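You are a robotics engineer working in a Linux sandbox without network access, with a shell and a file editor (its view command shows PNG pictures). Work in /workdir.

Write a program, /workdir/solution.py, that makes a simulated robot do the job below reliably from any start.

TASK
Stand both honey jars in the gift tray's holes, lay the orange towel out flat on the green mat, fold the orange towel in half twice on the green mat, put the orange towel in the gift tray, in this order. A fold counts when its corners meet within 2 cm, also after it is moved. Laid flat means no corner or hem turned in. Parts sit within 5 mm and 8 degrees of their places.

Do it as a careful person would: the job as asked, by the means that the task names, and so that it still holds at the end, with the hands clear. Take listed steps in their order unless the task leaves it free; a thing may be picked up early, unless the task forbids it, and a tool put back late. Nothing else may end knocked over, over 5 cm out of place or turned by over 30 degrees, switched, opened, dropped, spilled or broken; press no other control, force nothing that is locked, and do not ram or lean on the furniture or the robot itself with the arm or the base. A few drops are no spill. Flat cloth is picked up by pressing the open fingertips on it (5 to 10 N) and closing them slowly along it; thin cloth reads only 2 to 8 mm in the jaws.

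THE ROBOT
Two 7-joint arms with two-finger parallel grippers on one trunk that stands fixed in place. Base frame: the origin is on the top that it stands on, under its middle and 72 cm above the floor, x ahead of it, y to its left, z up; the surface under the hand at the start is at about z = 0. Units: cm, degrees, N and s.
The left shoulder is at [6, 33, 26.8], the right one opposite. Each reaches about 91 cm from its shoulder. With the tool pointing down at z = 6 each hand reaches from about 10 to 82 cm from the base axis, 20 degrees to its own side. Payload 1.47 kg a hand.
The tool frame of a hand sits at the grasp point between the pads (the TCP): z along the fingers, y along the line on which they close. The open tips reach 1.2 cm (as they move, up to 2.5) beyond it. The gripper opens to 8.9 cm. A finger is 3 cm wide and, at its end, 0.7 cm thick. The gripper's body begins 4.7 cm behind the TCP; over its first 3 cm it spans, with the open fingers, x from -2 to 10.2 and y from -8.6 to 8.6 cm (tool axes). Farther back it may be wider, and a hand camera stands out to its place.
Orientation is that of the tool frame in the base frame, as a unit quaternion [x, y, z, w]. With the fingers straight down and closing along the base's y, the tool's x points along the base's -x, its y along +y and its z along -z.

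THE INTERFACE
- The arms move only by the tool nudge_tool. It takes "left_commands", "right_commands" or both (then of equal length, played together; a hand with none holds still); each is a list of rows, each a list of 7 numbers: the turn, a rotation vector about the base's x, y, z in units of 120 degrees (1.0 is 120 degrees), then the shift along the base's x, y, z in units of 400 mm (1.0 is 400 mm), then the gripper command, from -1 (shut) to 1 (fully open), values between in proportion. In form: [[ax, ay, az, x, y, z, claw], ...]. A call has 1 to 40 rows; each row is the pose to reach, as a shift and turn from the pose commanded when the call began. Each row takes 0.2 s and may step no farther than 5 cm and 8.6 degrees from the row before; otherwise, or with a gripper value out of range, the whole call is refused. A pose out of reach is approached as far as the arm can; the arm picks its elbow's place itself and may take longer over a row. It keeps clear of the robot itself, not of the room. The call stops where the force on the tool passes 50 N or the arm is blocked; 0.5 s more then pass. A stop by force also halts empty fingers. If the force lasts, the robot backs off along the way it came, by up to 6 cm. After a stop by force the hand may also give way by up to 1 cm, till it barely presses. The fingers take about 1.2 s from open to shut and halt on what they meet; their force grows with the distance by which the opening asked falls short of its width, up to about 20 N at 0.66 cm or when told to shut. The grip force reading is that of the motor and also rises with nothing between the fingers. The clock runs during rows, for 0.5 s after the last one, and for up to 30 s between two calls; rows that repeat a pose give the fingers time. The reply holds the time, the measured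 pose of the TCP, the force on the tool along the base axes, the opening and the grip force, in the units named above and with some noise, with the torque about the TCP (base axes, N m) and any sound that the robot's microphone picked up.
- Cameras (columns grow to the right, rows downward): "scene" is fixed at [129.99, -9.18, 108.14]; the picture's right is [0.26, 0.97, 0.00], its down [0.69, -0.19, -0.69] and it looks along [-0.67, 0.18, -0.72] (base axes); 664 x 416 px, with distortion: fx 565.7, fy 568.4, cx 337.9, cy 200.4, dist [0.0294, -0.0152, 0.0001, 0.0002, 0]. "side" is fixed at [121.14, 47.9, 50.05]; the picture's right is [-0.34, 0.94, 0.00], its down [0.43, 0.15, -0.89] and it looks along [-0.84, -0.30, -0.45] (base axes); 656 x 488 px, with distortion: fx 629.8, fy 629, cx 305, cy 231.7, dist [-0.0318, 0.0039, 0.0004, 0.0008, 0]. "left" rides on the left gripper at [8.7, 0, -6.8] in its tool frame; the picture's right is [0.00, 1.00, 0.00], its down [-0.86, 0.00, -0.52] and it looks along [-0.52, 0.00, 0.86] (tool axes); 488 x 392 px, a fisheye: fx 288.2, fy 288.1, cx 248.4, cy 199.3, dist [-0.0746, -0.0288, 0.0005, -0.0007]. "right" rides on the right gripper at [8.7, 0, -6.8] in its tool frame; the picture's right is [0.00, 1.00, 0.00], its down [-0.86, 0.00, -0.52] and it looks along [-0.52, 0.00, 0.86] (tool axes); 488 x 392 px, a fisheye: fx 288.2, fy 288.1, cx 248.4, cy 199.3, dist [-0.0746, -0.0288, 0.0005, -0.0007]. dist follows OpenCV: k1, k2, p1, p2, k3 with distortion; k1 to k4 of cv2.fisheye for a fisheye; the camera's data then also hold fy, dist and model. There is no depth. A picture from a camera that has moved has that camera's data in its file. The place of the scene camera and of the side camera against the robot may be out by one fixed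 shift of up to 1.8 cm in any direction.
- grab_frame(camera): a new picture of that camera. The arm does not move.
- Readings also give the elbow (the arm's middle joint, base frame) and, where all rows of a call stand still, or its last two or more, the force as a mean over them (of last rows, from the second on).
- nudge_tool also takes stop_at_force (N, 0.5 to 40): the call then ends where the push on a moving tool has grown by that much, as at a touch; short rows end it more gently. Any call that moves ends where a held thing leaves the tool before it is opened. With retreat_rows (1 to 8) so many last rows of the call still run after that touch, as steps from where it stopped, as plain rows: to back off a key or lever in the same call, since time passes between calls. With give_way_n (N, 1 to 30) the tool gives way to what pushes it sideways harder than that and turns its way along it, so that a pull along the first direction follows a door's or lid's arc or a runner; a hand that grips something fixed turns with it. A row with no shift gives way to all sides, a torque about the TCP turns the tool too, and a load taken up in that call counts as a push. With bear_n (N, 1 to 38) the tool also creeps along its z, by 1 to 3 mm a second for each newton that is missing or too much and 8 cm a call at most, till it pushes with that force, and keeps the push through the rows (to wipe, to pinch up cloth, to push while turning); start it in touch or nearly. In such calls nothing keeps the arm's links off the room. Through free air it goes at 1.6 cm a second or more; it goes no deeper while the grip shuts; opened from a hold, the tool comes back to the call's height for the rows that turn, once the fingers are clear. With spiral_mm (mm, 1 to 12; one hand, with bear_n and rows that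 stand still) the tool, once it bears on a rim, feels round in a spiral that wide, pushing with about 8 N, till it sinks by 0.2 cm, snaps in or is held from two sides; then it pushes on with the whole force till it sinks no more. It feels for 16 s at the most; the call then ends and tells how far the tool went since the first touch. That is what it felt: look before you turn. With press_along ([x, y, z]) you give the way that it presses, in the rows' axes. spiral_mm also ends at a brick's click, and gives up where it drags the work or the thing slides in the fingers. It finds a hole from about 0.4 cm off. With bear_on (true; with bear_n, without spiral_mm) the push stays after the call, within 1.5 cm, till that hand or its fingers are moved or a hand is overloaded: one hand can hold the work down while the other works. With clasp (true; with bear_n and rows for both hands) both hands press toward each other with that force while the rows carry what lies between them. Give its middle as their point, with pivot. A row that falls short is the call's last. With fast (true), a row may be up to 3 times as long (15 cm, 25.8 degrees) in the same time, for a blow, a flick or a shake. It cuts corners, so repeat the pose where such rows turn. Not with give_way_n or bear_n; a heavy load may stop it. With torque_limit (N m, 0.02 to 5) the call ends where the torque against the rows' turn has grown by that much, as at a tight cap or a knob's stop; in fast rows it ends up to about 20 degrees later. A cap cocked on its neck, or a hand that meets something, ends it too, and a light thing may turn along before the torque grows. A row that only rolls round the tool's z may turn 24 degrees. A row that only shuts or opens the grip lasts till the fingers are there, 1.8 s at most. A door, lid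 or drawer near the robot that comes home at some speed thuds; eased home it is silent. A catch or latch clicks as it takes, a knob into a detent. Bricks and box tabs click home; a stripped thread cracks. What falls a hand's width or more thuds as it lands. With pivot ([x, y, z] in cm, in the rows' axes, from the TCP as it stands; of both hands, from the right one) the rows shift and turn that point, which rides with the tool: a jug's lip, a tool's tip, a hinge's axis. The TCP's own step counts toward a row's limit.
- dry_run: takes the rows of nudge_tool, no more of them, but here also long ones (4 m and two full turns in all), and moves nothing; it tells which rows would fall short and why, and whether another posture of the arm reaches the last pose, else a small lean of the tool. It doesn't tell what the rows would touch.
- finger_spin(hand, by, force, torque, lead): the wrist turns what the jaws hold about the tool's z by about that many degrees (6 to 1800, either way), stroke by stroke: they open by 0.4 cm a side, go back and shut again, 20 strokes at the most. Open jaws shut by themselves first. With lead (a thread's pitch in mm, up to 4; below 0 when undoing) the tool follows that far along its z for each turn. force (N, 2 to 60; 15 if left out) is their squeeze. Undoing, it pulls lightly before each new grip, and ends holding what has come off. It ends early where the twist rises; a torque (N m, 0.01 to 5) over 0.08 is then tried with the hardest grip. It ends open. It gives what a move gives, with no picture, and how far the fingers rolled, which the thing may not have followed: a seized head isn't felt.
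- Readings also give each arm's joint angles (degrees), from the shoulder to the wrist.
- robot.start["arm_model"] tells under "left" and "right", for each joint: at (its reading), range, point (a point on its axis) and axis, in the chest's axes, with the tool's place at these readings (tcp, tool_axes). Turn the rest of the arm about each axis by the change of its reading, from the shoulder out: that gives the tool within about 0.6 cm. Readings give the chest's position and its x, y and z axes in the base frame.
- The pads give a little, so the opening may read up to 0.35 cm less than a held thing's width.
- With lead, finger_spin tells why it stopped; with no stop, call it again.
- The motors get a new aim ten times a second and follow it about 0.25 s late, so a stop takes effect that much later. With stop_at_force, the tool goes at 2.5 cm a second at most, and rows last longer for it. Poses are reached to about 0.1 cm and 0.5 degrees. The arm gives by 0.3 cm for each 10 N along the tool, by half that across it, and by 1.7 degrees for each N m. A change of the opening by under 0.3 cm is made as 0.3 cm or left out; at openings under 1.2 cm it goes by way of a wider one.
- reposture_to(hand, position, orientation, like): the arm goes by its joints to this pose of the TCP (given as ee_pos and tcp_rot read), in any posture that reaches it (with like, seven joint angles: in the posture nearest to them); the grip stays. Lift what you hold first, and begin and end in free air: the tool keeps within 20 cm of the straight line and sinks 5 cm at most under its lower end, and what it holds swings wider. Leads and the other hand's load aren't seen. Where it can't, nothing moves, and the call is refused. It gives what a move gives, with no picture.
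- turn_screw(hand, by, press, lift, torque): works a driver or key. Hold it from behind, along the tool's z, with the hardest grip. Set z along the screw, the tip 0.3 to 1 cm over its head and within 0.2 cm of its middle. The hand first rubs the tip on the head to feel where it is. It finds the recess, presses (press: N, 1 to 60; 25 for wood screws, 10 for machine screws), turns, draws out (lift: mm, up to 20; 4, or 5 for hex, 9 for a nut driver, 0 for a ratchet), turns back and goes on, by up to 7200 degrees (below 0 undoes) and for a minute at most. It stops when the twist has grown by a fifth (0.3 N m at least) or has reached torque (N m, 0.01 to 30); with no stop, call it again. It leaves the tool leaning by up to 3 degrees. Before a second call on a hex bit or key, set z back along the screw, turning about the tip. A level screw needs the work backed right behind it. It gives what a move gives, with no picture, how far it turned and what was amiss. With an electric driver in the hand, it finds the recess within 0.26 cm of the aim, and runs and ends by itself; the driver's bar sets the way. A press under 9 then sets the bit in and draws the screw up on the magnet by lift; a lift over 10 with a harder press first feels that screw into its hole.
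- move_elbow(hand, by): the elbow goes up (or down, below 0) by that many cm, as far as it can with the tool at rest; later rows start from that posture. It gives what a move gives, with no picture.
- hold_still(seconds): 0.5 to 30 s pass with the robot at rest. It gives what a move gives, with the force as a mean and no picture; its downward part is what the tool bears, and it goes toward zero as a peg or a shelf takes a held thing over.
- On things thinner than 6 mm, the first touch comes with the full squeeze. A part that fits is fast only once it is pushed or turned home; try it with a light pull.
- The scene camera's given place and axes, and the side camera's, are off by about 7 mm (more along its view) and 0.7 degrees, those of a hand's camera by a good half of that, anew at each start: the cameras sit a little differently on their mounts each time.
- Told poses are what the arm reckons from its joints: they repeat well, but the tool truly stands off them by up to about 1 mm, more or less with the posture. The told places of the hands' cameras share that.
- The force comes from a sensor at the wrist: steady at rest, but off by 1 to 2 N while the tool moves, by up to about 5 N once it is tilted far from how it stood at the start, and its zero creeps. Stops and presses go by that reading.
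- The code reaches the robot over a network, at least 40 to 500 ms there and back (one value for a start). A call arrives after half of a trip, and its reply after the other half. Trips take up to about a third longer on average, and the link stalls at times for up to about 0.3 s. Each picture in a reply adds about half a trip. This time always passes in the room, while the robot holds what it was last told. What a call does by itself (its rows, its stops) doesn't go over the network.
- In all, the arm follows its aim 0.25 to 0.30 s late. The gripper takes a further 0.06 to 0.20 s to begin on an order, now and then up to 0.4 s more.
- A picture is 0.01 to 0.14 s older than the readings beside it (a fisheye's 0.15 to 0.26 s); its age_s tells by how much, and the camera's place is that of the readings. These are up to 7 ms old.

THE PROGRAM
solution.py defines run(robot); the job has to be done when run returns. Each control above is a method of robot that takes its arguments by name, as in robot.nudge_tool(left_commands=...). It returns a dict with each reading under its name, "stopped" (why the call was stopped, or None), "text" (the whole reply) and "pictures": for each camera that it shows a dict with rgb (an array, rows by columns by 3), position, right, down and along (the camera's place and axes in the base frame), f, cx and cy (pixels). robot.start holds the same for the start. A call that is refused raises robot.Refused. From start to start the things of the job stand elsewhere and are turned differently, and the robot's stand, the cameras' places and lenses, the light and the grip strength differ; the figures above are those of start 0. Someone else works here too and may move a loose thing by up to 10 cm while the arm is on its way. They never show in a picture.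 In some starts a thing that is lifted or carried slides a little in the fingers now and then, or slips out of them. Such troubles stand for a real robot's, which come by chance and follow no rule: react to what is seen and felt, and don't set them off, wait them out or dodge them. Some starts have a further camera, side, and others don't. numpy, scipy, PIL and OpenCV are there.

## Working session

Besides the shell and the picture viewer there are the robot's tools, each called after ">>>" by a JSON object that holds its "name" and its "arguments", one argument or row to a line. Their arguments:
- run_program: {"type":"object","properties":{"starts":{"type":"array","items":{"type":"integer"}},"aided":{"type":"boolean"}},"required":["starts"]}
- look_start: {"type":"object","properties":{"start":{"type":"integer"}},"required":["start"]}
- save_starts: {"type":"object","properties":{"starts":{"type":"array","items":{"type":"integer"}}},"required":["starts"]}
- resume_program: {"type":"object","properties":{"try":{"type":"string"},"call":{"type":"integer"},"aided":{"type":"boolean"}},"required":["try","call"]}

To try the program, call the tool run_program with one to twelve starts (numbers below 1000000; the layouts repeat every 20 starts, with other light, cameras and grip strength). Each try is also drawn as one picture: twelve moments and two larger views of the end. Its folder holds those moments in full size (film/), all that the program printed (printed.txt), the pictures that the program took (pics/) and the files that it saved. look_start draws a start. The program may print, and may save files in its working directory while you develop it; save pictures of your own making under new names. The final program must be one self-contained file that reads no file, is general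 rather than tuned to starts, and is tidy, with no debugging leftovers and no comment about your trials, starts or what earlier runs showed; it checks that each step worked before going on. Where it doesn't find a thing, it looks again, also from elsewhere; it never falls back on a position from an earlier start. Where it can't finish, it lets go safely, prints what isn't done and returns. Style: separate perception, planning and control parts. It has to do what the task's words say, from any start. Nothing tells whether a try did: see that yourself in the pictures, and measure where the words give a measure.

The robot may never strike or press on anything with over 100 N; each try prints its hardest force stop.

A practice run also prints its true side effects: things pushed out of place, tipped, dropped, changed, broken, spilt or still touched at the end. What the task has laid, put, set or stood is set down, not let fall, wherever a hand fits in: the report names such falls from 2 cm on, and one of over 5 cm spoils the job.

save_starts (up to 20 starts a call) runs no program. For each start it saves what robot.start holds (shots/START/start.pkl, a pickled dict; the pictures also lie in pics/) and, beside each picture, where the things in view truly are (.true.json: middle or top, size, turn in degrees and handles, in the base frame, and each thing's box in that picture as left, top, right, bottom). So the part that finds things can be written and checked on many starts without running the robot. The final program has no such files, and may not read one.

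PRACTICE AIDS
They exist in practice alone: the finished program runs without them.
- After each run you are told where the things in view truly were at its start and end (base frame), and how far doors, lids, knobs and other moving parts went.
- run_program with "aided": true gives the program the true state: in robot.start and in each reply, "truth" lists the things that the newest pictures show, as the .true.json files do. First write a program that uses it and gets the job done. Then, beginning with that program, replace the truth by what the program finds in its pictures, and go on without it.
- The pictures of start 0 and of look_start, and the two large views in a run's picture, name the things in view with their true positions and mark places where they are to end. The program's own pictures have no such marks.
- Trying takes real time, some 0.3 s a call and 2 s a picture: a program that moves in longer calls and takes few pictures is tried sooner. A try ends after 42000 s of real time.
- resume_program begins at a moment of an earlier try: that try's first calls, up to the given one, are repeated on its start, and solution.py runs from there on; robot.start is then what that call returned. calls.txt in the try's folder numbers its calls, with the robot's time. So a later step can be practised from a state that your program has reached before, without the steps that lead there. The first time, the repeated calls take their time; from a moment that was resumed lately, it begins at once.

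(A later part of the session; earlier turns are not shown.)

```bash
cd /workdir; cat src/e_job.py
```

```text
# ------------------------------------------------------------------ the job

class Job:
    def __init__(self, robot):
        self.hands = Hands(robot)
        self.mounts = {hand: np.zeros(6) for hand in HANDS}
        self.mat = self.brink = self.tray = self.hem_phase = None
        self.folded = False

    # Looking

    def look(self, hand, goal, **others):
        return View(self.hands.picture(hand, goal, **others), self.mounts[hand])

    def search(self, what, lookouts, find):
        """Looks from one place after another till find makes the thing out."""
        for xy, height in lookouts:
            hand = nearest_hand(np.array(xy))
            other = other_than(hand)
            found = find(self.look(hand, watching(xy, height), **{other: parked(other)}))
            if found is not None:
                return found
        raise Setback(f'{what} is nowhere to be seen')

    def survey(self):
        """Finds the mat, and by its straight sides how the hand cameras truly sit."""
        self.hands.reposture('right', pose((35, -30), 30))
        self.hands.reposture('left', pose((38, 22), 32))
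        mat = self.search('the mat', [((40, 12), 46), ((40, -20), 46), ((40, 40), 46)], rough_mat)
        over = np.array([max(mat.middle[0], 32.), mat.middle[1]])
        pictures = [('left', self.hands.picture('left', watching(over + [0, y], height, yaw, pitch), right=parked('right')))
                    for y, height, yaw, pitch in ((-7, 42, 100, 31), (0, 46, 180, 20), (11, 40, 260, 25))]
        mat = Rectangle.around(np.concatenate([mat_points(View(picture)) for _, picture in pictures]))
        pictures += [('right', self.hands.picture('right', watching(over - [0, 8], 42, yaw, 25.), left=parked('left')))
                     for yaw in (200, 265)]
        self.mat, self.mounts = fit_mat(pictures, mat)
        self.brink = find_brink(View(pictures[0][1], self.mounts['left']), self.mat)

    def beside_mat(self, x, y):
        return np.array([max(self.mat.middle[0] + x, 30.), self.mat.middle[1] + y])

    def locate_tray(self):
        lookouts = [(self.beside_mat(x, y), 44) for x, y in ((4, 37), (12, 30), (-4, 42), (4, -37))]
        self.tray = self.search('the tray', lookouts, find_tray)

    def loose_jars(self, hand, seated):
        """Where jars stand beside the tray; if there are none, one that has fallen is stood there first."""
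        def find(view):
            lids = [lid for lid in find_lids(view, view.origin[:2], 32.)
                    if self.tray.outside(view.on_level(view.pixels(np.r_[lid, JAR_HEIGHT]), HOLE_RIM)) > -1.
                    and self.tray.outside(lid) > 1. and clear_of_robot(lid) > 0]
            righted = (self.right_jar(hand, near, 5., seated) for near in ([] if lids else find_stray_jars(view, seated)))
            return lids or next(([jar] for jar in righted if jar is not None), None)

        lookouts = [(self.beside_mat(x, y), 40) for x, y in ((2, 14), (4, 42), (8, -5), (-8, 0), (0, -20), (-12, 55))]
        return self.search('a jar', lookouts, find)

    def silhouette(self, xy, height=46., hand='left', z=.3, **others):
        return towel_on_mat(self.look(hand, watching(xy, height), **others), self.mat, self.brink, z)

    def measure(self, expected, z=.3, leeway=3.):
        """Looks at the towel where it should lie as that rectangle; returns its silhouette and true rectangle."""
        cloth = self.silhouette(expected.middle, np.clip(max(expected.size) + 6., 29.5, 46.), z=z, right=parked('right'))
        found = cloth.rectangle(expected.size)
        if not found.has_size(expected.size, leeway) or self.mat.outside(found.corners()).max() > 4.5:
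            raise Setback('the towel is out of shape')
        return cloth, found

    def look_into_tray(self):
        rough = compartment_of(self.tray)
        view = self.look('left', watching(rough.place(2., 0.), 31.), right=parked('right'))
        return view, find_compartment(view, rough)

    def locate_heap(self):
        lookouts = [(self.beside_mat(x, y), 44) for x, y in ((5, -22), (5, 5), (15, -35), (-5, -40))]
        with suppress(Setback):
            return self.search('the towel', lookouts, lambda view: find_heap(view, self.mat, self.tray))
        self.locate_tray()
        return heap_in_tray(*self.look_into_tray())

    # The jars

    def stand_jars(self):
        self.locate_tray()
        hand = nearest_hand(self.tray.middle)
        holes = sorted(HOLES, key=lambda hole: np.linalg.norm(self.tray.place(*hole) - SHOULDER[hand]))
        if np.linalg.norm(lean_to_reach(hand, self.tray.place(*holes[0]))) < 5:
            holes.reverse()
        for count, hole in enumerate(holes):
            self.fill_hole(hand, hole, holes[:count])

    def look_closely(self, hand, xy, height, off=0.):
        return self.look(hand, fingertips(hand, xy, height, easy_yaw(hand, xy) + off, FULL_GAP))

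    def fill_hole(self, hand, hole, filled):
        for count in range(7):
            place, seated = self.tray.place(*hole), [self.tray.place(*other) for other in filled]
            for off in (-60., 60., 0.) if count else (0.,):
                view = self.look_closely(hand, place, 17., off)
                if any(np.linalg.norm(lid - place) < 1.1 for lid in find_lids(view, place, 5., JAR_HEIGHT + TRAY_FLOOR)):
                    return
            try:
                place = find_hole(view, place)
                if place is None:
                    raise Setback('the hole is not where it was')
                self.move_jar(hand, place, seated)
            except Setback:
                self.free_hands()
                self.locate_tray()
                with suppress(Setback):
                    self.right_jar(hand, self.tray.place(*np.mean(HOLES, axis=0)), 9., seated)
                self.free_hands()
        raise Setback('a jar does not stand in its hole')

    def move_jar(self, hand, hole, seated):
        jars = sorted(self.loose_jars(hand, seated), key=lambda jar: min(
            np.linalg.norm(jar - hole), 2 * np.linalg.norm(jar - self.open_spot(hand))))
        others = jars[1:] + seated
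        for take, put in jar_grips(hand, jars[0], hole, others)[:12]:
            if self.hands.can_follow({hand: way_round(hand, self.hands.aim[hand], take, 16.)
                                      + way_round(hand, take, put, 16.)}):
                break
        else:
            raise Setback('the jar is out of reach')
        view = self.look(hand, changed(take, z=19., gap=FULL_GAP))
        lids = [lid for lid in find_lids(view, jars[0], 14.) if all(np.linalg.norm(lid - other) > 2. for other in others)]
        if not lids:
            self.right_jar(hand, jars[0], 9., others)
        lids = [lid for lid in lids if np.linalg.norm(lid - jars[0]) < 2.]
        if not lids:
            raise Setback('the jar is not where it was')
        take = changed(take, xy=lids[0])
        self.hands.take_jar(hand, take)
        take, put = changed(take, gap=0.), changed(put, gap=0.)
        way = way_round(hand, take, raised(put, 5.), JAR_GRIP + TRAY_RIM + 2.)
        if any(distance_to_way(way, other) < 8.2 for other in others):
            way = way_round(hand, take, raised(put, 5.), JAR_GRIP + JAR_HEIGHT + 3.)
        self.hands.carry({hand: way})
        try:
            self.hands.seat_jar(hand, put)
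        except Setback:
            self.hands.carry({hand: way_round(hand, self.hands.aim[hand], raised(take, 3.), 18.)})
            raise
        self.hands.let_go([hand], JAR_GAP - .3)

    def open_spot(self, hand):
        return SHOULDER[hand] + 46. * unit(self.mat.middle + [13., -15.] - SHOULDER[hand])

    def right_jar(self, hand, near, reach, seated):
        """Stands the jar that has fallen near that place on the mat and returns where; None if there is no jar."""
        hands, spot = self.hands, self.open_spot(hand)
        obstacles = np.r_[tray_rims(self.tray), jar_walls(seated)]
        for _ in range(6):
            over = SHOULDER[hand] + unit(near - SHOULDER[hand]) * np.clip(np.linalg.norm(near - SHOULDER[hand]), 19., 62.)
            views = [self.look_closely(hand, over, 20., off) for off in (-90., 0., 90.)]
            for jar in find_standing_jars(views, near, reach):
                if all(np.linalg.norm(jar - other) > 3. for other in seated):
                    return jar
            jar = fit_jar(views, near, reach, seated)
            if jar is None:
                return None
            middle, axis = jar
            for take, put in rightings(hand, middle, axis, spot, obstacles):
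                if hands.can_follow({hand: way_round(hand, hands.aim[hand], take, 16.)}):
                    hands.take_jar(hand, take)
                    hands.carry({hand: way_round(hand, hands.aim[hand], put, 17. if self.tray.outside(near) < 9. else 8.)})
                    hands.put_back([hand])
                    hands.rest([hand])
                    near, reach = spot, 7.
                    break
            else:
                start, end = freeing(hand, middle, axis, spot, obstacles)
                hands.rub({hand: [raised(start, .5), end]}, 3.)
                near, reach = end[:2], 7.
        raise Setback('a jar lies on its side')

    # Spreading the towel

    def insist(self, hands, pinch):
        """Calls pinch, with the number of the try, till it doesn't fail."""
        for count in range(2):
            try:
                return pinch(count)
            except Setback:
                self.hands.put_back([hand for hand in hands if self.hands.at(hand)[2] < 8.] or hands)
        return pinch(2)

    def take_tip(self, hand, over, direction, inward=None, layered=False, **others):
        """Pinches the corner that sticks out farthest in that direction, closing along its middle or along inward."""
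        def pinch(count):
            tip, middle = self.silhouette(over, 36., hand, **others).tip(direction)
            self.hands.pinch(*tip_pinch(hand, tip, middle if inward is None else inward, count + (not layered)))

        self.insist([hand], pinch)

    def lane(self):
        """The x along which the towel is trailed, well away from the table's edge."""
        return min(self.brink - 19., 36.)

    def trail(self, hand):
        """Trails the towel, held anywhere, over the mat; the left hand takes the corner that comes last."""
        x, y = self.lane(), self.mat.middle[1]
        side, first, clear = (1, min(y + 22., 28.), 42.) if hand == 'left' else (-1, y - 33., 24.)
        top = pose((x, first), 42.)
        descent = [pose((x, first - side * along), z, lean=(0., -side * lean))
                   for along, z, lean in ((2, 39, 0), (42, 21, 15), (49, 4.5, 25))]
        self.hands.carry({hand: [changed(self.hands.aim[hand], z=clear), top, top, top, *descent]})
        self.hands.let_go([hand], 6.)
        self.take_tip('left', (max(x, 31.), first - 22. * side), heading(90 * side), layered=self.folded, right=parked('right'))

    def take_heap(self, hand, heap):
        """Pinches the towel anywhere."""
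        grip, other = fingertips(hand, heap, .3, 180., 7.), other_than(hand)
        self.hands.travel({other: parked(other), hand: raised(grip, 7.)})
        self.hands.lower(hand, grip, 4.)
        self.hands.gather([hand], 2., 5.)

    def take_corner(self):
        """Gets a corner of the towel into the left hand."""
        if not any(map(self.hands.holds, HANDS)):
            heap = self.locate_heap()
            if self.mat.outside(heap) < -6.:
                self.take_tip('left', (max(heap[0], 32.), heap[1]), heading(-55.), layered=self.folded, right=parked('right'))
            else:
                self.take_heap('left' if heap[1] > self.mat.middle[1] else 'right', heap)
        if self.hands.holds('right'):
            self.trail('right')

    def take_diagonal(self, middle):
        """From one corner in the left hand to opposite corners in both; returns their distance."""
        hands, x = self.hands, self.lane() - 1.
        top, over = fingertips('left', (x, -2.), 53., lean=25. * heading(-50)), (max(x + 1., 31.), 8.)
        for _ in range(4):
            held = hands.aim['left']
            hands.carry({'left': [changed(held, xy=.75 * held[:2] + .25 * top[:2], z=max(held[2], 24.)), top, top, top,
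                                  raised(top, -2.), pose((x + 1., 32), 37.), pose((x + 1., 37), 29.)]})
            tail = None
            with suppress(Setback):
                tail = self.silhouette(over, 36., 'right').tip(heading(-90))[0]
            if tail is None or tail[1] > 18.:
                hands.travel({'right': parked('right')})
                self.trail('left')
                continue
            self.take_tip('right', over, heading(-90))
            hands.carry(in_turn(both_hands(middle, 30., 30.)))
            span = hands.stretch(middle, 30., 47.)
            if span > TOWEL_LENGTH - 4.:
                hands.shake(middle, span, 36.)
                return span
            self.keep_towel_in('right')
            self.trail('right')
        raise Setback('the hands do not get opposite corners')

    def take_long_hem(self):
        """From any heap to both hands holding the ends of a long hem; returns their distance."""
        hands, near = self.hands, min(self.brink - 24., 25.)
        y = self.mat.middle[1] + near - 29.
        start, end = np.array([min(self.brink - 4., 53.), y]), np.array([near, y])
        self.take_corner()
        span = self.take_diagonal(start)
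        self.folded = False
        self.lay(start, end, span, 25.)
        hands.carry(in_turn(*[both_hands(end, span - 3., 7.)] * 2))
        view = View(hands.snapshot('right'), self.mounts['right'])
        hand, side = ('left', 1) if stripe_bearing(view, end + [3.5, 14. - span / 2]) > 0 else ('right', -1)
        hands.carry(in_turn(both_hands(end, span, .8)))
        hands.let_go([hand])
        self.take_tip(hand, (min(start[0] - 7., 44.), y + 8. * side), heading(25 * side))
        return self.raise_hem(hand)

    def take_near_hem(self, sheet):
        """From the spread towel to both hands holding the ends of its near hem; returns their distance."""
        hands, place = self.hands, regripping_place(sheet, self.brink)
        hands.rub({hand: [fingertips(hand, each.place(4., y)) for each in (sheet, place)] for hand, y in zip(HANDS, (16., -16.))})
        for hand, side in zip(HANDS, (1, -1)):
            self.take_tip(hand, (31., place.middle[1] + 12. * side), heading(180. - 30. * side), heading(-48. * side))
            hands.carry({hand: [changed(hands.aim[hand], shift=(0., -2.5 * side, 0.))]})
        return self.raise_hem('left')

    def raise_hem(self, surer):
        """Holds the hem up taut and returns its span. If it is no long hem, only the surer hand keeps its hold."""
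        middle = np.array([30., self.mat.middle[1] - 1.])
        self.hands.carry(in_turn(both_hands(middle, 26., 34.)))
        span = self.hands.stretch(middle, 34., 42.)
        if not TOWEL_WIDTH - 1. < span < TOWEL_LENGTH - 1.7:
            self.keep_towel_in(surer)
            raise Setback('the hands do not hold a long hem')
        self.hands.shake(middle, span, 38.)
        return span

    def lay(self, start, end, span, hanging):
        first, *stations = laying_down(start, end, span, hanging)
        self.hands.carry(in_turn(first, first))
        self.hands.carry(in_turn(*stations), step=2.5)

    def lay_out(self, span):
        """Lays the towel down from its held hem and returns where.

        The hem is let go just beyond the table's edge, where its creases fall open, and then drawn back.
        One hand or the other has the towel all that time.
        """
        hands, place, (start, end) = self.hands, spreading_place(self.mat), laying_lane(self.mat, self.brink)
        self.lay(start, end, span, TOWEL_WIDTH - 1.)
        hands.let_go(['left'])
        cloth = self.silhouette((self.brink - 16., end[1] + 3.), 42.)
        seen = cloth.rectangle(place.size)
        sheet = replace(seen, middle=seen.place((TOWEL_WIDTH - seen.size[0]) / 2, 0.), size=place.size)
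        spots = dragging_spots(cloth, sheet, place)
        if abs(seen.size[1] - TOWEL_LENGTH) > 6. or cloth.outline[:, 0].min() > self.brink - 17. or None in spots.values():
            raise Setback('the towel did not open out')

        hands.reach_down({'left': fingertips('left', sheet.place(*spots['left']))})
        hands.pin('left')
        hands.let_go(['right'])
        hands.reach_down({'right': fingertips('right', sheet.place(*spots['right']))})
        hands.stroke({hand: [fingertips(hand, place.place(*spot))] for hand, spot in spots.items()})
        return place

    def spread(self):
        """Lays the towel flat and returns its rectangle. Turning it over brings on top what is tucked under."""
        sheet = None
        for _ in range(4):
            place = self.lay_out(self.take_near_hem(sheet) if sheet else self.take_long_hem())
            sheet, flat = self.smooth_corners(self.turn_hems_out(place))
            if flat:
                return self.square_up(sheet)
        raise Setback('the towel does not lie flat')

    def measure_sheet(self, sheet):
        return self.measure(replace(sheet, size=TOWEL_SIZE), leeway=(3., 7.))

    def turn_hems_out(self, sheet):
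        """Strokes the short hems outward as long as the towel lies too short, and returns its rectangle."""
        for hand, ends in (('left', [2, 3]), ('right', [1, 0])):
            sheet = self.measure_sheet(sheet)[1]
            turned_in = TOWEL_LENGTH - sheet.size[1]
            if turned_in < 2.:
                break
            for corner in sheet.corners()[ends]:
                if clear_of_robot(corner) > 6.:
                    self.stroke_out(hand, sheet, corner, turned_in + 1.)
        return sheet

    def smooth_corners(self, sheet):
        """Strokes out the corners that are bent or turned in, and returns the towel's rectangle and whether it is flat."""
        for count, tolerance in enumerate((.55, .7, .8, 1.)):
            cloth, sheet = self.measure_sheet(sheet)
            bent = bent_corners(cloth, sheet, self.mat, tolerance)
            if not bent or count == 3 or cloth.flaw(sheet) > 7.:
                break
            for corner in bent:
                hand = HANDS[int(sheet.local(corner)[1] < 0)]
                if count and cloth.missing(corner) < 1.7:
                    self.hands.rub({hand: unbending(hand, sheet, corner, 5.6 - .8 * count)}, 6.)
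                else:
                    self.stroke_out(hand, sheet, corner)
        self.hem_phase = sum(cloth.stripe_phase(sheet.place(-sheet.size[0] / 2, y), sheet.axes()[0]) for y in (-8., 0., 8.))
        return sheet, not bent and cloth.flaw(sheet) < 1. and sheet.has_size(TOWEL_SIZE, .9)

    def square_up(self, sheet):
        """Gives the flat towel the skew at which its corners come to lie on one another."""
        for _ in range(2):
            if abs(BEST_SKEW - sheet.skew) > .55:
                self.hands.rub(in_turn(*squaring(sheet, BEST_SKEW - sheet.skew)))
                sheet = self.measure(sheet)[1]
        return sheet

    def stroke_out(self, hand, sheet, corner, beyond=1.5):
        """One hand holds the long hem down while the other strokes along it and out over the corner."""
        (end, side), other = np.sign(sheet.local(corner)), other_than(hand)

        def on_hem(which, inside):
            return fingertips(which, corner - np.array([1.4 * end, inside * side]) @ sheet.axes(), 0., 180. + sheet.turn)

        self.hands.reach_down({hand: on_hem(hand, 9.), other: on_hem(other, 31.)})
        self.hands.pin(other)
        self.hands.stroke({hand: [on_hem(hand, -beyond)]}, 2.5)
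        self.hands.rise([other])

    # Folding

    def reach_exactly(self, grips, cloth, across):
        """Reaches down to the grips, correcting them on the way by how the stripes run between the fingers."""
        hands = self.hands
        hands.reach_down({hand: raised(grip, .7) for hand, grip in grips.items()})
        offsets = {hand: finger_offset(View(hands.snapshot(hand), self.mounts[hand]), hands.tips(hand), cloth, across)
                   for hand in grips}
        hands.touch_down({hand: changed(grip, xy=grip[:2] - np.clip(offsets[hand] + .07, -.4, .4) * across)
                          for hand, grip in grips.items()})

    def lift_middle(self, cloth, sheet, doubled):
        """Pinches all layers at both ends of the sheet's middle line; two come up evenly only from their very middle."""
        hands, (inset, gap, force) = self.hands, (1.6, 5.6, 11.) if doubled else (1.4, 4., 7.)
        grips = both_hands(sheet.middle, sheet.size[0] - 2 * inset, 0., sheet.turn, 180. + sheet.turn, gap=gap)
        if doubled:
            self.reach_exactly(grips, cloth, normal(sheet.axes()[0]))
        else:
            hands.reach_down(grips)
        with suppress(Setback):
            hands.gather(HANDS, 1.3, force)
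            hands.rise(HANDS, 3.)
            if all((2.6 if doubled and hand == 'right' else 1.5) * ONE_LAYER < hands.width(hand) < .8 for hand in HANDS):
                return
        hands.put_back(HANDS)
        raise Setback('the towel does not come up evenly')

    def fold(self, sheet, doubled):
        """Folds the sheet in half along its own x and returns the new rectangle, whose crease faces the robot."""
        cloth, sheet = self.measure(sheet, z=.6 if doubled else .3)
        hands, size = self.hands, np.array([sheet.size[1] / 2, sheet.size[0]])
        self.lift_middle(cloth, sheet, doubled)
        self.folded = True
        crease = np.array([min(self.brink - 4., 56.) - size[0], max(self.mat.corners()[:, 1].min() + size[1] / 2 + 2.5, 0.)])
        hands.carry(in_turn(*combing(sheet, hands.span(), self.brink, crease, 35 if doubled else 20)), step=2.2)
        hands.set_gap(HANDS, 3.)
        hands.move({hand: [changed(hands.aim[hand], shift=(-3., 0., 0.), lean=hands.aim[hand][4:6] - [7., 0.])]
                    for hand in HANDS}, step=1.5)
        hands.rise(HANDS)
        hands.rest(HANDS)
        cloth, folded = self.measure(Rectangle(crease + [size[0] / 2, 0.], 0., size), z=.6)
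        if not (folded.has_size(size, 1.8) if doubled else hems_meet(cloth, folded)):
            raise Setback('the corners of the fold do not meet')
        return folded

    def unbend_corners(self, folded):
        """Makes the open corners of the towel, folded once, lie down."""
        self.hands.rub({hand: unbending(hand, folded, corner) for hand, corner in zip(HANDS, folded.corners()[[2, 1]])}, 6.)

    def lay_corner_down(self, packet):
        """Makes the packet's top corner lie on the others. Seen from above it could stand up unnoticed."""
        for tolerance, depth in ((.95, 4.8), (1.25, 6.4), (1.45, 4.), (1.7, None)):
            packet = self.measure(packet, z=.6)[1]
            view = self.look('left', peering(packet))
            if corner_height(view, towel_on_mat(view, self.mat, self.brink, 0.), packet) < tolerance:
                return
            if depth:
                self.hands.rub({'left': unbending('left', packet, packet.corners()[0], depth)}, 6.)
        raise Setback('a corner of the towel stands up')

    def press_out(self, hand, packet, height):
        for way in pressing_out(hand, packet, height):
            self.hands.rub({hand: way}, 6.5)

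    def make_corners_meet(self, look, height, moved=False):
        """Smooths the packet that look shows till its corners meet.

        One that was moved is smoothed in any case, for its hidden layers, and may be shortened by a curl of its closed end.
        """
        leeway = np.array([3.2 if moved else 1., 1.])
        for count, tolerance in enumerate((0. if moved else 1.35, 1.45, 1.55, 1.65, 1.7)):
            cloth, packet = look()
            if parting(cloth, packet, self.hem_phase) < tolerance and packet.has_size(PACKET_SIZE, leeway):
                return packet
            if count == 4 or not packet.has_size(PACKET_SIZE, leeway + .8):
                raise Setback('the corners of the folds do not meet')
            self.press_out('left', packet, height)

    def fold_twice(self, sheet):
        """Returns the packet's rectangle; its spine is on its own plus y side and its corners are at its minus x end."""
        folded = self.fold(sheet, doubled=False)
        self.unbend_corners(folded)
        packet = self.fold(folded, doubled=True).crosswise()
        self.press_out('right', packet, .5)
        turned = Rectangle(np.array([np.clip(self.mat.middle[0] + 5., 30., 39.), self.mat.middle[1] - 7.]), 0., PACKET_SIZE)
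        self.hands.rub({'left': [fingertips('left', place.middle, .3, place.turn + 90., 7.8) for place in (packet, turned)]})
        self.lay_corner_down(turned)
        return self.make_corners_meet(lambda: self.measure(turned, z=.6), .5)

    # Packing

    def take_spine(self, packet):
        """The right hand holds the packet's spine up, so that the left can clamp all layers flat at its middle."""
        hands, (pleat, held_up) = self.hands, raising_spine(packet)
        hands.pinch({'right': pleat}, 6., 1.8)
        hands.carry({'right': [held_up]}, step=2.)
        way = clamping_spine(packet, hands.tips('right'))
        hands.travel({'left': changed(way[0], shift=(0., 9., 8.))})
        hands.move({'left': way}, step=2.5)
        hands.carry({'left': [changed(way[-1], gap=gap) for gap in (3., 1.5, 0., 0.)]})
        along, outward = packet.axes()
        hands.move({'right': [changed(held_up, shift=(*2. * along, -1.))]})
        hands.set_gap(['right'], 4.)
        hands.move({'right': [changed(hands.aim['right'], shift=(*(x * along + y * outward), z))
                              for x, y, z in ((2., -4., 5.), (2., -20., 12.))]})

    def pack(self, packet):
        """Draws the packet into the tray by its spine."""
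        self.locate_tray()
        _, compartment = empty = self.look_into_tray()
        self.take_spine(self.measure(packet, z=.6)[1])
        self.hands.carry({'left': over_the_rim(self.hands.tips('left')[:2], compartment)}, step=2.)
        self.hands.let_go(['left'], 3.)
        self.make_corners_meet(lambda: self.packet_in_tray(empty), TRAY_FLOOR + .5, moved=True)

    def packet_in_tray(self, empty):
        """The packed towel's silhouette and rectangle, apart from its closed corner, which may stand up a little."""
        cloth = towel_in_tray(*self.look_into_tray(), empty)
        cloth.disregard(cloth.rectangle(PACKET_SIZE).corners()[2], 9.)
        return cloth, cloth.rectangle(PACKET_SIZE)

    # After a setback

    def bring_down(self, holding):
        """Takes the held towel over the mat and lowers it till it lies there."""
        hands = self.hands
        shift = [self.lane() - 3., self.mat.middle[1] - 8.] - np.mean([hands.tips(hand)[:2] for hand in holding], axis=0)
        clear = 16. if len(holding) == 2 else 36.
        hands.follow({hand: [raised(hands.aim[hand], max(16. - hands.at(hand)[2], 0.))]
                      + [fingertips(hand, hands.tips(hand)[:2] + shift, z, hands.aim[hand][3])
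                         for z in (max(hands.tips(hand)[2], clear), 6.)] for hand in holding}, step=3.)

    def keep_towel_in(self, hand):
        """Leaves the towel in that hand, or else in the other, and takes the free hand out of the way."""
        hands = self.hands
        if all(map(hands.holds, HANDS)):
            self.bring_down(HANDS)
        free = [other_than(hand)] if hands.holds(hand) else [each for each in HANDS if not hands.holds(each)]
        hands.let_go(free, 6.)
        hands.rest(free)

    def free_hands(self):
        """Sets down whatever the hands hold and takes them aside."""
        hands = self.hands
        hands.call('hold_still', seconds=1.)
        holding = [hand for hand in HANDS if hands.holds(hand)]
        if holding and max(map(hands.width, holding)) < 3.:
            if len(holding) == 1:
                self.keep_towel_in(*holding)
            self.bring_down(holding)
        if holding:
            hands.put_back(holding)
        for hand in HANDS:
            if hands.at(hand)[2] < 16.:
                hands.let_go([hand], max(hands.width(hand), JAR_GAP))
        hands.rest(HANDS)

    def recover(self, keep_hold):
        """Gets ready to spread the towel anew; a corner that is still held saves looking for one."""
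        with suppress(Setback):
            return self.keep_towel_in('left') if keep_hold else self.free_hands()
        self.free_hands()

    def fold_and_pack(self):
        """Goes through all steps of the towel, and from the beginning again where one does not come out well."""
        for attempt in range(ATTEMPTS):
            began = self.hands.readings['time']
            try:
                return self.pack(self.fold_twice(self.spread()))
            except Setback as setback:
                now = self.hands.readings['time']
                if attempt == ATTEMPTS - 1 or now > PATIENCE:
                    raise
                print(f'Starting the towel anew, because {setback}')
                self.recover(keep_hold=now - began > 30.)


def run(robot):
    job = Job(robot)
    steps = [(job.survey, 'find the mat'), (job.stand_jars, 'stand both jars in the holes'),
             (job.fold_and_pack, 'lay the towel flat, fold it twice and put it in the tray')]
    try:
        while steps:
            steps[0][0]()
            steps.pop(0)
    except Setback as setback:
        print(f'Not done, because {setback}:', '; '.join(name for _, name in steps))
    with suppress(Setback):
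        job.free_hands()
```

```bash
cd /workdir; cat src/a_head.py; grep -n "^def \|^class " src/b_perception.py; sed -n '/^def find_lids/,/^def find_hole/p' src/b_perception.py; cat dev/t57.py; cat dev/up.py
```

```text
"""Stand the honey jars in the gift tray, spread the towel on the mat, fold it twice and put it in the tray.

Lengths are in cm, angles in degrees, forces in N, all in the robot's base frame.
"""
from contextlib import suppress
from dataclasses import dataclass, replace
from itertools import product

import cv2
import numpy as np
from scipy.optimize import differential_evolution, least_squares
from scipy.spatial.transform import Rotation

cv2.setNumThreads(1)

HANDS = ('left', 'right')
SHOULDER = {'left': np.array([6., 33.]), 'right': np.array([6., -33.])}
FEET, FOOT_RADIUS = (*SHOULDER.values(), np.zeros(2)), 6.3
CAMERA_IN_TOOL = (8.7, 0., -6.8)
WRIST_TO_TOOL, FULL_GAP = 25.8, 8.9

MAT_SIZE = 46., 51.
JAR_RADIUS, JAR_HEIGHT, LID_RADIUS = 2.6, 7.6, 2.52
JAR_GRIP, JAR_GAP = 6.3, 7.
TRAY_SIZE, TRAY_RIM, TRAY_FLOOR = np.array([36., 21.8]), 3.6, .5
HOLES, HOLE_RADIUS, HOLE_RIM = ((-14.2, -7.), (-14.2, 7.)), 2.78, 2.5
COMPARTMENT, COMPARTMENT_SIZE = (3.5, 0.), np.array([27.5, 20.4])
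TOWEL_LENGTH, TOWEL_WIDTH = 43., 31.5
TOWEL_SIZE = np.array([TOWEL_WIDTH, TOWEL_LENGTH])
PACKET_SIZE = np.array([TOWEL_LENGTH, TOWEL_WIDTH]) / 2
STRIPE_PITCH, ORANGE, BEST_SKEW = 4.85, .38, .65
ONE_LAYER = .125
ATTEMPTS, PATIENCE = 30, 4500.


class Setback(Exception):
    """A step did not come out as planned."""


def unit(v):
    return np.asarray(v, float) / (np.linalg.norm(v, axis=-1, keepdims=True) + 1e-9)


def heading(angle):
    return np.array([np.cos(np.radians(angle)), np.sin(np.radians(angle))])


def bearing(v):
    return float(np.degrees(np.arctan2(v[1], v[0])))


def normal(v):
    return np.array([-v[1], v[0]])


def nearest_turn(angle, wanted, period=180.):
    """The angle, changed by whole periods, that comes closest to the wanted one."""
    return angle + period * round((wanted - angle) / period)
6:class Rectangle:
43:class View:
77:class Plan:
98:def largest_outline(mask):
103:def is_green(rgb, white=1.03):
109:def warmth(rgb):
114:def is_orange(rgb, least=ORANGE):
118:def snap_to_edge(rgb, pixels):
132:def mat_edge(view):
139:def mat_points(view):
143:def rough_mat(view):
148:def fit_mat(pictures, mat):
168:def find_brink(view, mat):
176:def edge_directions(plan):
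184:def ring(radius, middle=(0., 0.)):
190:def frame(size, middle=(0., 0.)):
196:def match(plan, edges, points, normals):
206:def best_fit(plan, fit, step):
216:def circles(plan, radius, least):
229:def find_tray(view):
246:def find_compartment(view, rough):
257:def find_hole(view, near):
262:def find_lids(view, near, reach, z=JAR_HEIGHT):
275:def find_standing_jars(views, near, reach):
281:def honey_and_gold(plan):
289:def jar_drawing(lid_first):
309:def fit_jar(views, near, reach, standing):
340:def find_stray_jars(view, standing):
351:def find_heap(view, mat, tray):
362:def clear_of_robot(xy):
366:def stripe_bearing(view, xy):
371:def stripe_phase(points, warmths, xy, across):
380:def finger_offset(view, tips, cloth, across):
391:class Silhouette:
453:def towel_on_mat(view, mat, brink, z=.3):
471:def towel_in_tray(view, compartment, empty):
483:def heap_in_tray(view, compartment):
493:def bent_corners(cloth, sheet, mat, tolerance):
499:def hems_meet(cloth, folded):
506:def parting(cloth, packet, hem_phase):
512:def corner_height(view, cloth, packet):
def find_lids(view, near, reach, z=JAR_HEIGHT):
    """Middles of golden lids at the height z. One that is pale with glare has to be the clearer in outline."""
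    plan = Plan(view, near, reach, z, .1 if reach < 16 else .15)
    lids = []
    for middle, clarity in circles(plan, LID_RADIUS, .42):
        red, green, blue = plan.blur(plan.rgb, .15)[np.linalg.norm(plan.xy - middle, axis=-1) < .8 * LID_RADIUS].T + 1
        yellowness, redness = np.median(green / blue), np.median(red / green)
        if (yellowness > 1.08 and .85 < redness < 1.38 and np.std(red / green) < .11
                and clarity > np.interp(yellowness / redness ** 1.5, [1., 1.2, 1.65], [.78, .66, .42])):
            lids.append(middle)
    return lids


def find_standing_jars(views, near, reach):
    """Where all the views agree that a lid is at the height of a standing jar's."""
    lids = (find_lids(view, near, reach + 3., JAR_HEIGHT + TRAY_FLOOR / 2) for view in views)
    return [np.mean(same, axis=0) for same in product(*lids) if np.ptp(same, axis=0).max() < .9]


def honey_and_gold(plan):
    """How much each cell looks like honey and like a lid, from 0 to 1."""
    warm, red = plan.seen * warmth(plan.rgb), plan.rgb[..., 0] + 1.
    yellow = np.interp(plan.rgb[..., 1] / red, [.68, .84], [0., 1.])
    bright = np.interp(red / np.percentile(red, 80), [.4, .6], [0., 1.])
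    return np.interp(warm, [.42, .66], [0., 1.]) * (1 - yellow) * bright, np.interp(warm, [.25, .47], [0., 1.]) * yellow


def jar_drawing(lid_first):
    """Starts and ends of strokes along a jar's edges, spots on its honey and spots on its lid.

    z is the jar's axis and x faces the viewer, who sees either its lid or its base.
    """
    def circle(angles, heights, radius):
        return np.array([[*(radius * heading(angle)), z] for angle in angles for z in heights])

    def edges(by):
        front, whole = np.arange(-85, 90, 17) + 10 * by, np.arange(0, 360, 12) + 10 * by
        return np.r_[circle(whole if lid_first else front, [3.8], LID_RADIUS), circle(front, [2.6], LID_RADIUS),
                     circle(front, [1.8], 2.35), circle(front if lid_first else whole, [-3.5], 2.35),
                     circle((-85, 85), np.linspace(-3.2, 1.5, 12) + by, 2.4)]

    face, flank = np.arange(0, 360, 45), np.linspace(-60, 60, 8)
    honey = circle(flank, [-2.], 2.4) if lid_first else circle(face, [-3.5], 1.6)
    lid = circle(face, [3.8], 1.6) if lid_first else circle(flank, [3.4], LID_RADIUS)
    return edges(-.1), edges(.1), np.r_[honey, circle(flank, (-3., 0.), 2.4)], np.r_[lid, circle(flank, [3.2], LID_RADIUS)]


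def fit_jar(views, near, reach, standing):
    """The middle of a jar that rests any way up near that place, and its axis toward the lid; or None."""
    plans = [Plan(view, near, reach + 10., 4.5, .14) for view in views]
    cues = [plan.blur(np.dstack([edges.real, edges.imag, *honey_and_gold(plan)]), .2)
            for plan, edges in zip(plans, map(edge_directions, plans))]
    drawings = np.array([np.concatenate(jar_drawing(lid_first)) for lid_first in (False, True)])
    parts = np.cumsum([len(part) for part in jar_drawing(True)])[:-1]

    def score(view, plan, cue, middle, axis):
        sight = view.origin - middle
        side, points = unit(np.cross(axis, sight)), drawings[np.int8((sight * axis).sum(1) > 0)]
        rays = points @ np.stack([np.cross(side, axis), side, axis], 1) - sight[:, None]
        xy = view.origin[:2] + rays[..., :2] * (plan.z - view.origin[2]) / rays[..., 2:]
        seen = cv2.remap(cue, np.float32((xy - plan.first) / plan.cell), None, cv2.INTER_LINEAR)
        starts, ends, honey, lid = np.split(np.dstack([seen, xy]), parts, 1)
        edges = -(starts[..., :2] @ [1, 1j] * (unit((ends - starts)[..., 4:]) @ [1, -1j]) ** 2).real
        return edges.mean(1) + .7 * np.sqrt(honey[..., 2].mean(1) * lid[..., 3].mean(1))

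    def misfit(p):
        middle, axis = p[:3].T, unit(p[3:].T)
        taken = sum(np.linalg.norm(middle[:, :2] - jar, axis=1) < 4.5 for jar in standing)
        sunk = JAR_HEIGHT / 2 * np.abs(axis[:, 2]) + JAR_RADIUS * np.hypot(*axis[:, :2].T) > middle[:, 2] + .7
        return taken + sunk - np.mean([score(*each, middle, axis) for each in zip(views, plans, cues)], axis=0)

    bounds = [*zip(near - reach, near + reach), (2.2, 7.8), (-1., 1.), (-1., 1.), (-1., 1.)]
    best = min((differential_evolution(misfit, bounds, maxiter=70, popsize=40, seed=seed, polish=False,
                                       updating='deferred', vectorized=True) for seed in range(len(views))),
               key=lambda fit: fit.fun)
    return (best.x[:3], unit(best.x[3:])) if best.fun < -.65 else None


def find_stray_jars(view, standing):
    """Roughly where jars seem to rest, any way up, apart from the standing ones."""
    plan = Plan(view, view.origin[:2], 36., JAR_HEIGHT / 2, .25)
    density = plan.blur(sum(honey_and_gold(plan)), 1.5)
    for jar in standing:
        density[np.linalg.norm(plan.xy - view.on_level(view.pixels(np.r_[jar, JAR_GRIP]), plan.z), axis=-1) < 4.5] = 0.
    peaks = (density > .2) & (density >= cv2.dilate(density, plan.disc(7.)))
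    fits = (fit_jar([view], near, 3., standing) for near in plan.xy[peaks][np.argsort(-density[peaks])][:4])
    return [fit[0][:2] for fit in fits if fit]


def find_heap(view, mat, tray):
    """The place where orange stripes lie thickest on the table, or None."""
    plan = Plan(view, view.origin[:2], 45., 2., .25)
    warm = warmth(plan.blur(plan.rgb, .2))
    pale_or_green = (warm < .22) & (plan.rgb.max(-1) > 45) & plan.seen
    table = plan.morph(plan.morph(pale_or_green, cv2.MORPH_OPEN, .8), cv2.MORPH_CLOSE, 5.)
    stripes = is_orange(plan.rgb) & table & plan.seen & (tray.outside(plan.xy) > 2.5) & (mat.outside(plan.xy) < 30)
    density = plan.blur(stripes, 3.)
    return plan.xy[np.unravel_index(density.argmax(), density.shape)] if density.max() > .08 else None


def clear_of_robot(xy):
    return np.min([np.linalg.norm(xy - foot, axis=-1) for foot in FEET], axis=0) - FOOT_RADIUS


def stripe_bearing(view, xy):
    """The bearing of the towel's stripes round that place, from -90 to 90; they run along its long hems."""
    return np.degrees(np.angle(-edge_directions(Plan(view, xy, 3.5, 1.)).sum())) / 2


def stripe_phase(points, warmths, xy, across):
    """Where the stripes lie round xy, from the warmths of the cloth at those points, as a complex number."""
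    depth, along = np.moveaxis((points - xy) @ np.c_[across, normal(across)], -1, 0)
    window = (np.abs(depth) < STRIPE_PITCH / 2) & (np.abs(along) < 1.2)
    if not window.any():
        raise Setback('the towel is out of shape')
    return (warmths[window] - warmths[window].mean()) @ np.exp(2j * np.pi * depth[window] / STRIPE_PITCH)


def finger_offset(view, tips, cloth, across):
    """How far open fingertips, just over the cloth, truly stand from their told place, across the stripes."""
    plan = Plan(view, tips[:2], 4., tips[2], .04)
    strip = Rectangle(tips[:2] - .35 * normal(across), bearing(across), np.array([7.2, .7])).outside(plan.xy) < 0
    black, lit = np.percentile(plan.rgb[strip].max(-1), [3, 50])
    between = plan.xy[strip & (plan.rgb.max(-1) >= .6 * black + .4 * lit)].mean(0)
    plan = Plan(view, between, 4., .4, .04)
    seen = stripe_phase(plan.xy, warmth(plan.rgb), between, across)
    return np.angle(stripe_phase(cloth.inside, cloth.warmth, tips[:2], across) * seen.conj()) / (2 * np.pi) * STRIPE_PITCH


class Silhouette:
    """The outline of the towel, from the cells of a plan that it covers; edge is the part that is seen sharply."""

    def __init__(self, plan, cloth, sharp):
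        cells = largest_outline(cloth).astype(int)
        self.outline = plan.first + plan.cell * cells
        self.inside, self.warmth = plan.xy[cloth], warmth(plan.rgb[cloth])
        self.edge = self.outline[sharp[cells[:, 1], cells[:, 0]]]
        if len(self.edge) < 80 or np.mean(self.warmth > ORANGE) < .1:
            raise Setback('the towel is not where it should be')

    def tip(self, direction):
        """The point that sticks out farthest in that direction, and the way from it into the cloth."""
        tip = self.outline[np.argmax(self.outline @ direction)]
        return tip, unit(self.inside[np.linalg.norm(self.inside - tip, axis=1) < 4.5].mean(0) - tip)

    def rectangle(self, size):
        """The rectangle of about that size that fits the edge best."""
        rough = Rectangle.around(self.outline)

        def unpack(p):
            return Rectangle(p[:2], p[2], p[3:5], p[5])

        def misfit(p):
            return np.r_[unpack(p).outside(self.edge), .7 * (p[3:5] - size), .1 * p[5]]

        return unpack(least_squares(misfit, np.r_[rough.middle, rough.turn, rough.size, 0.], loss='soft_l1', f_scale=.2).x)

    def disregard(self, xy, reach):
        self.edge = self.edge[np.linalg.norm(self.edge - xy, axis=1) > reach]

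    def covers(self, xy):
        return cv2.pointPolygonTest(np.float32(self.outline), xy.tolist(), True) > .3

    def missing(self, corner):
        return np.linalg.norm(self.outline - corner, axis=1).min()

    def flaw(self, sheet, end=0):
        """How far the towel's edge strays from the rectangle at most; with an end, -1 or 1, in that half alone."""
        return np.abs(sheet.outside(self.edge))[end * sheet.local(self.edge)[:, 0] >= 0].max(initial=0.)

    def sides(self, sheet, end):
        """How far the towel reaches to the right and to the left of the sheet's middle line, at its end -1 or 1."""
        x, y = sheet.local(self.edge).T
        y = y[np.abs(x - end * (sheet.size[0] / 2 - 2.5)) < 3.]
        return np.array([-y.min(initial=0.), y.max(initial=0.)])

    def stripe_phase(self, xy, inward):
        """Where the top layer's stripes lie, going inward from that point of a long hem."""
        return stripe_phase(self.inside, self.warmth, xy + STRIPE_PITCH * inward, inward)

    def shortfall(self, packet, end, hem_phase):
        """How far a packet's top or bottom layer ends short of its open side, at its end -1 or 1.

        The top layer shows it by its stripes. The bottom one is as long as what the top one leaves of the width.
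        """
        sides = self.sides(packet, end)
        phase = self.stripe_phase(packet.place(end * (packet.size[0] / 2 - 2.), -sides[0]), packet.axes()[1])
        top = (np.angle(phase / hem_phase, deg=True) / 360 * STRIPE_PITCH + 1.) % STRIPE_PITCH - 1.
        return top, 2 * sides.sum() - top - TOWEL_WIDTH


def towel_on_mat(view, mat, brink, z=.3):
    """The towel's silhouette: on the mat what isn't green, beside it what is striped."""
    plan = Plan(view, mat.middle, 32., z)
    rgb = plan.blur(plan.rgb, .12)
    clear = plan.seen & (clear_of_robot(plan.xy) > .8) & (plan.xy[..., 0] > SHOULDER['left'][0] + 2.)
    field = clear & (mat.outside(plan.xy) < -.5)
    beside = clear & ~field & (plan.xy < [brink - .5, mat.middle[1] + 20.]).all(-1) & (plan.xy[..., 0] > 15.)
    red, green, _ = np.r_[rgb[field & ~is_green(rgb) & ~is_orange(rgb)], np.ones((1, 3))].T
    cloth = plan.morph(field & ~is_green(rgb, np.median(green / (red + .01))), cv2.MORPH_OPEN, .7)
    cloth &= plan.morph(plan.morph(cloth, cv2.MORPH_OPEN, 1.7), cv2.MORPH_DILATE, 3.5)
    stripes = plan.morph(beside & is_orange(rgb, .7 * ORANGE), cv2.MORPH_OPEN, .4)
    cloth |= beside & plan.morph(cloth | stripes, cv2.MORPH_CLOSE, 8.)
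    towel = Silhouette(plan, cloth, plan.morph(field, cv2.MORPH_ERODE, .5))
    pixels = view.pixels(np.c_[towel.edge, np.full(len(towel.edge), z)])
    towel.edge = view.on_level(snap_to_edge(view.picture['rgb'], pixels), z)
    return towel


def towel_in_tray(view, compartment, empty):
    """The towel's silhouette: what is paler or redder than the floor; empty is the view and compartment without it."""
    plan, bare = (Plan(each, place.middle, 19., TRAY_FLOOR + .6) for each, place in ((view, compartment), empty))
    tints, wood = (np.log(plan.blur(rgb, .12) + 8.) @ [[-1, 1], [0, -1], [1, 0]] for rgb in (plan.rgb, bare.rgb))
    floor = plan.seen & bare.seen & (compartment.outside(plan.xy) < -.2)
    tints -= np.maximum(wood, np.median(wood[floor], axis=0))
    cloth = floor & (tints > np.maximum(np.percentile(tints[floor], 91, axis=0) * [.3, .48], .05)).any(-1)
    for gap, sliver in ((.7, .7), (1.8, .9)):
        cloth = plan.morph(plan.morph(cloth, cv2.MORPH_CLOSE, gap), cv2.MORPH_OPEN, sliver)
    return Silhouette(plan, cloth, floor)


def heap_in_tray(view, compartment):
    """A place near the compartment's middle where the towel's stripes show."""
    plan = Plan(view, compartment.middle, 7., TRAY_FLOOR + 1.)
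    warm = warmth(plan.blur(plan.rgb, .2))
    striped = plan.blur(np.abs(warm - plan.blur(warm, 2.)), 2.) * (np.abs(plan.xy - compartment.middle).max(-1) < 3.)
    if striped.max() < .05:
        raise Setback('the towel is nowhere to be seen')
    return plan.xy[striped > .7 * striped.max()].mean(0)


def bent_corners(cloth, sheet, mat, tolerance):
    """The sheet's corners that the towel doesn't reach. Beside the mat its white margin doesn't show."""
    return [corner for corner in sheet.corners() if clear_of_robot(corner) > 6.
            and cloth.missing(corner) > tolerance * np.interp(mat.outside(corner), [-1., .3], [1., 2.5])]


def hems_meet(cloth, folded):
    """Whether the layers of a towel folded once cover one another: else it is longer, or wider at its open end."""
    length = max(cloth.sides(folded.crosswise(), end).sum() for end in (-1, 1))
    return (cloth.flaw(folded) < 1.3 and folded.has_size((TOWEL_LENGTH / 2, TOWEL_WIDTH), 1.)
            and 2 * length < TOWEL_LENGTH + 1.5 and cloth.sides(folded, 1).sum() < TOWEL_WIDTH + 1.6)


def parting(cloth, packet, hem_phase):
    """About how far apart a packet's corners lie: a layer may end short of the open side, and stick out of the outline."""
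    shortfall = np.max([cloth.shortfall(packet, end, hem_phase) for end in (-1, 1)])
    return np.hypot(.9 * shortfall, 1.45 * cloth.flaw(packet, -1) + .5 * max(packet.size[0] - PACKET_SIZE[0], 0.))


def corner_height(view, cloth, packet):
    """How high the packet's open corner stands, by how much of the mat behind it is hidden in a low view."""
    sight = packet.corners()[0] - view.origin[:2]
    hidden = ((cloth.edge - view.origin[:2]) @ unit(sight)).max()
    return view.origin[2] * (1 - (np.linalg.norm(sight) - .5) / hidden)
exec(open('/workdir/dev/lib.py').read())
from multiprocessing import Pool
def one(d):
    s=int(d.split('start')[1]); T=truth(s)
    F=[f for f in sorted(glob.glob(d+'/pics/0*.png')) if ('left' in f or 'right' in f) and not os.path.basename(f).startswith('000')]
    pics=[('left' if 'left' in f else 'right',load(f)) for f in F[1:6]]
    mat=Rectangle.around(np.concatenate([mat_points(View(p)) for _,p in pics[:3]]))
    mat,M=fit_mat(pics,mat); V=lambda f:View(load(f),M['left'])
    tray=find_tray(V(F[6])); out=[s,'mat',mat.middle-T['mat'],mat.size,'L',M['left'],'tray',tray and tray.middle-T['tray']]
    for h in HOLES:
        r=find_hole(V(F[7]),T['tray']+h)
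        if r is not None: out+=['hole',r-T['tray']-h]
    for j in T['jars']:
        out+=[l-j for l in find_lids(V(F[9]),j,5.) if np.linalg.norm(l-j)<2]
    return out
with Pool(6) as P:
    for o in P.map(one,sorted(glob.glob('/workdir/runs/161_*'))+sorted(glob.glob('/workdir/runs/156_*'))[:3]): print(*o)
"""up.py RUN cols w reach start:picnumber[:x:y] : plan views of an unaided try's pictures; reach 0 = raw"""
exec(open('/workdir/dev/lib.py').read())
ims=[]; reach=float(sys.argv[4])
for a in sys.argv[5:]:
    s,n,*xy=a.split(':'); f=glob.glob(f'/workdir/runs/{sys.argv[1]}_start{s}/pics/{int(n):03d}_*.png')[0]; v=View(load(f))
    im=show(Plan(v,np.array(xy,float) if xy else v.origin[:2],reach,.6,reach/200)) if reach else v.picture['rgb'][:,:,::-1].copy()
    cv2.putText(im,f'{s}:{n}',(4,20),0,.7,(0,0,255),2); ims.append(im)
mont(ims,'/workdir/dev/m.png',int(sys.argv[2]),int(sys.argv[3]))
```

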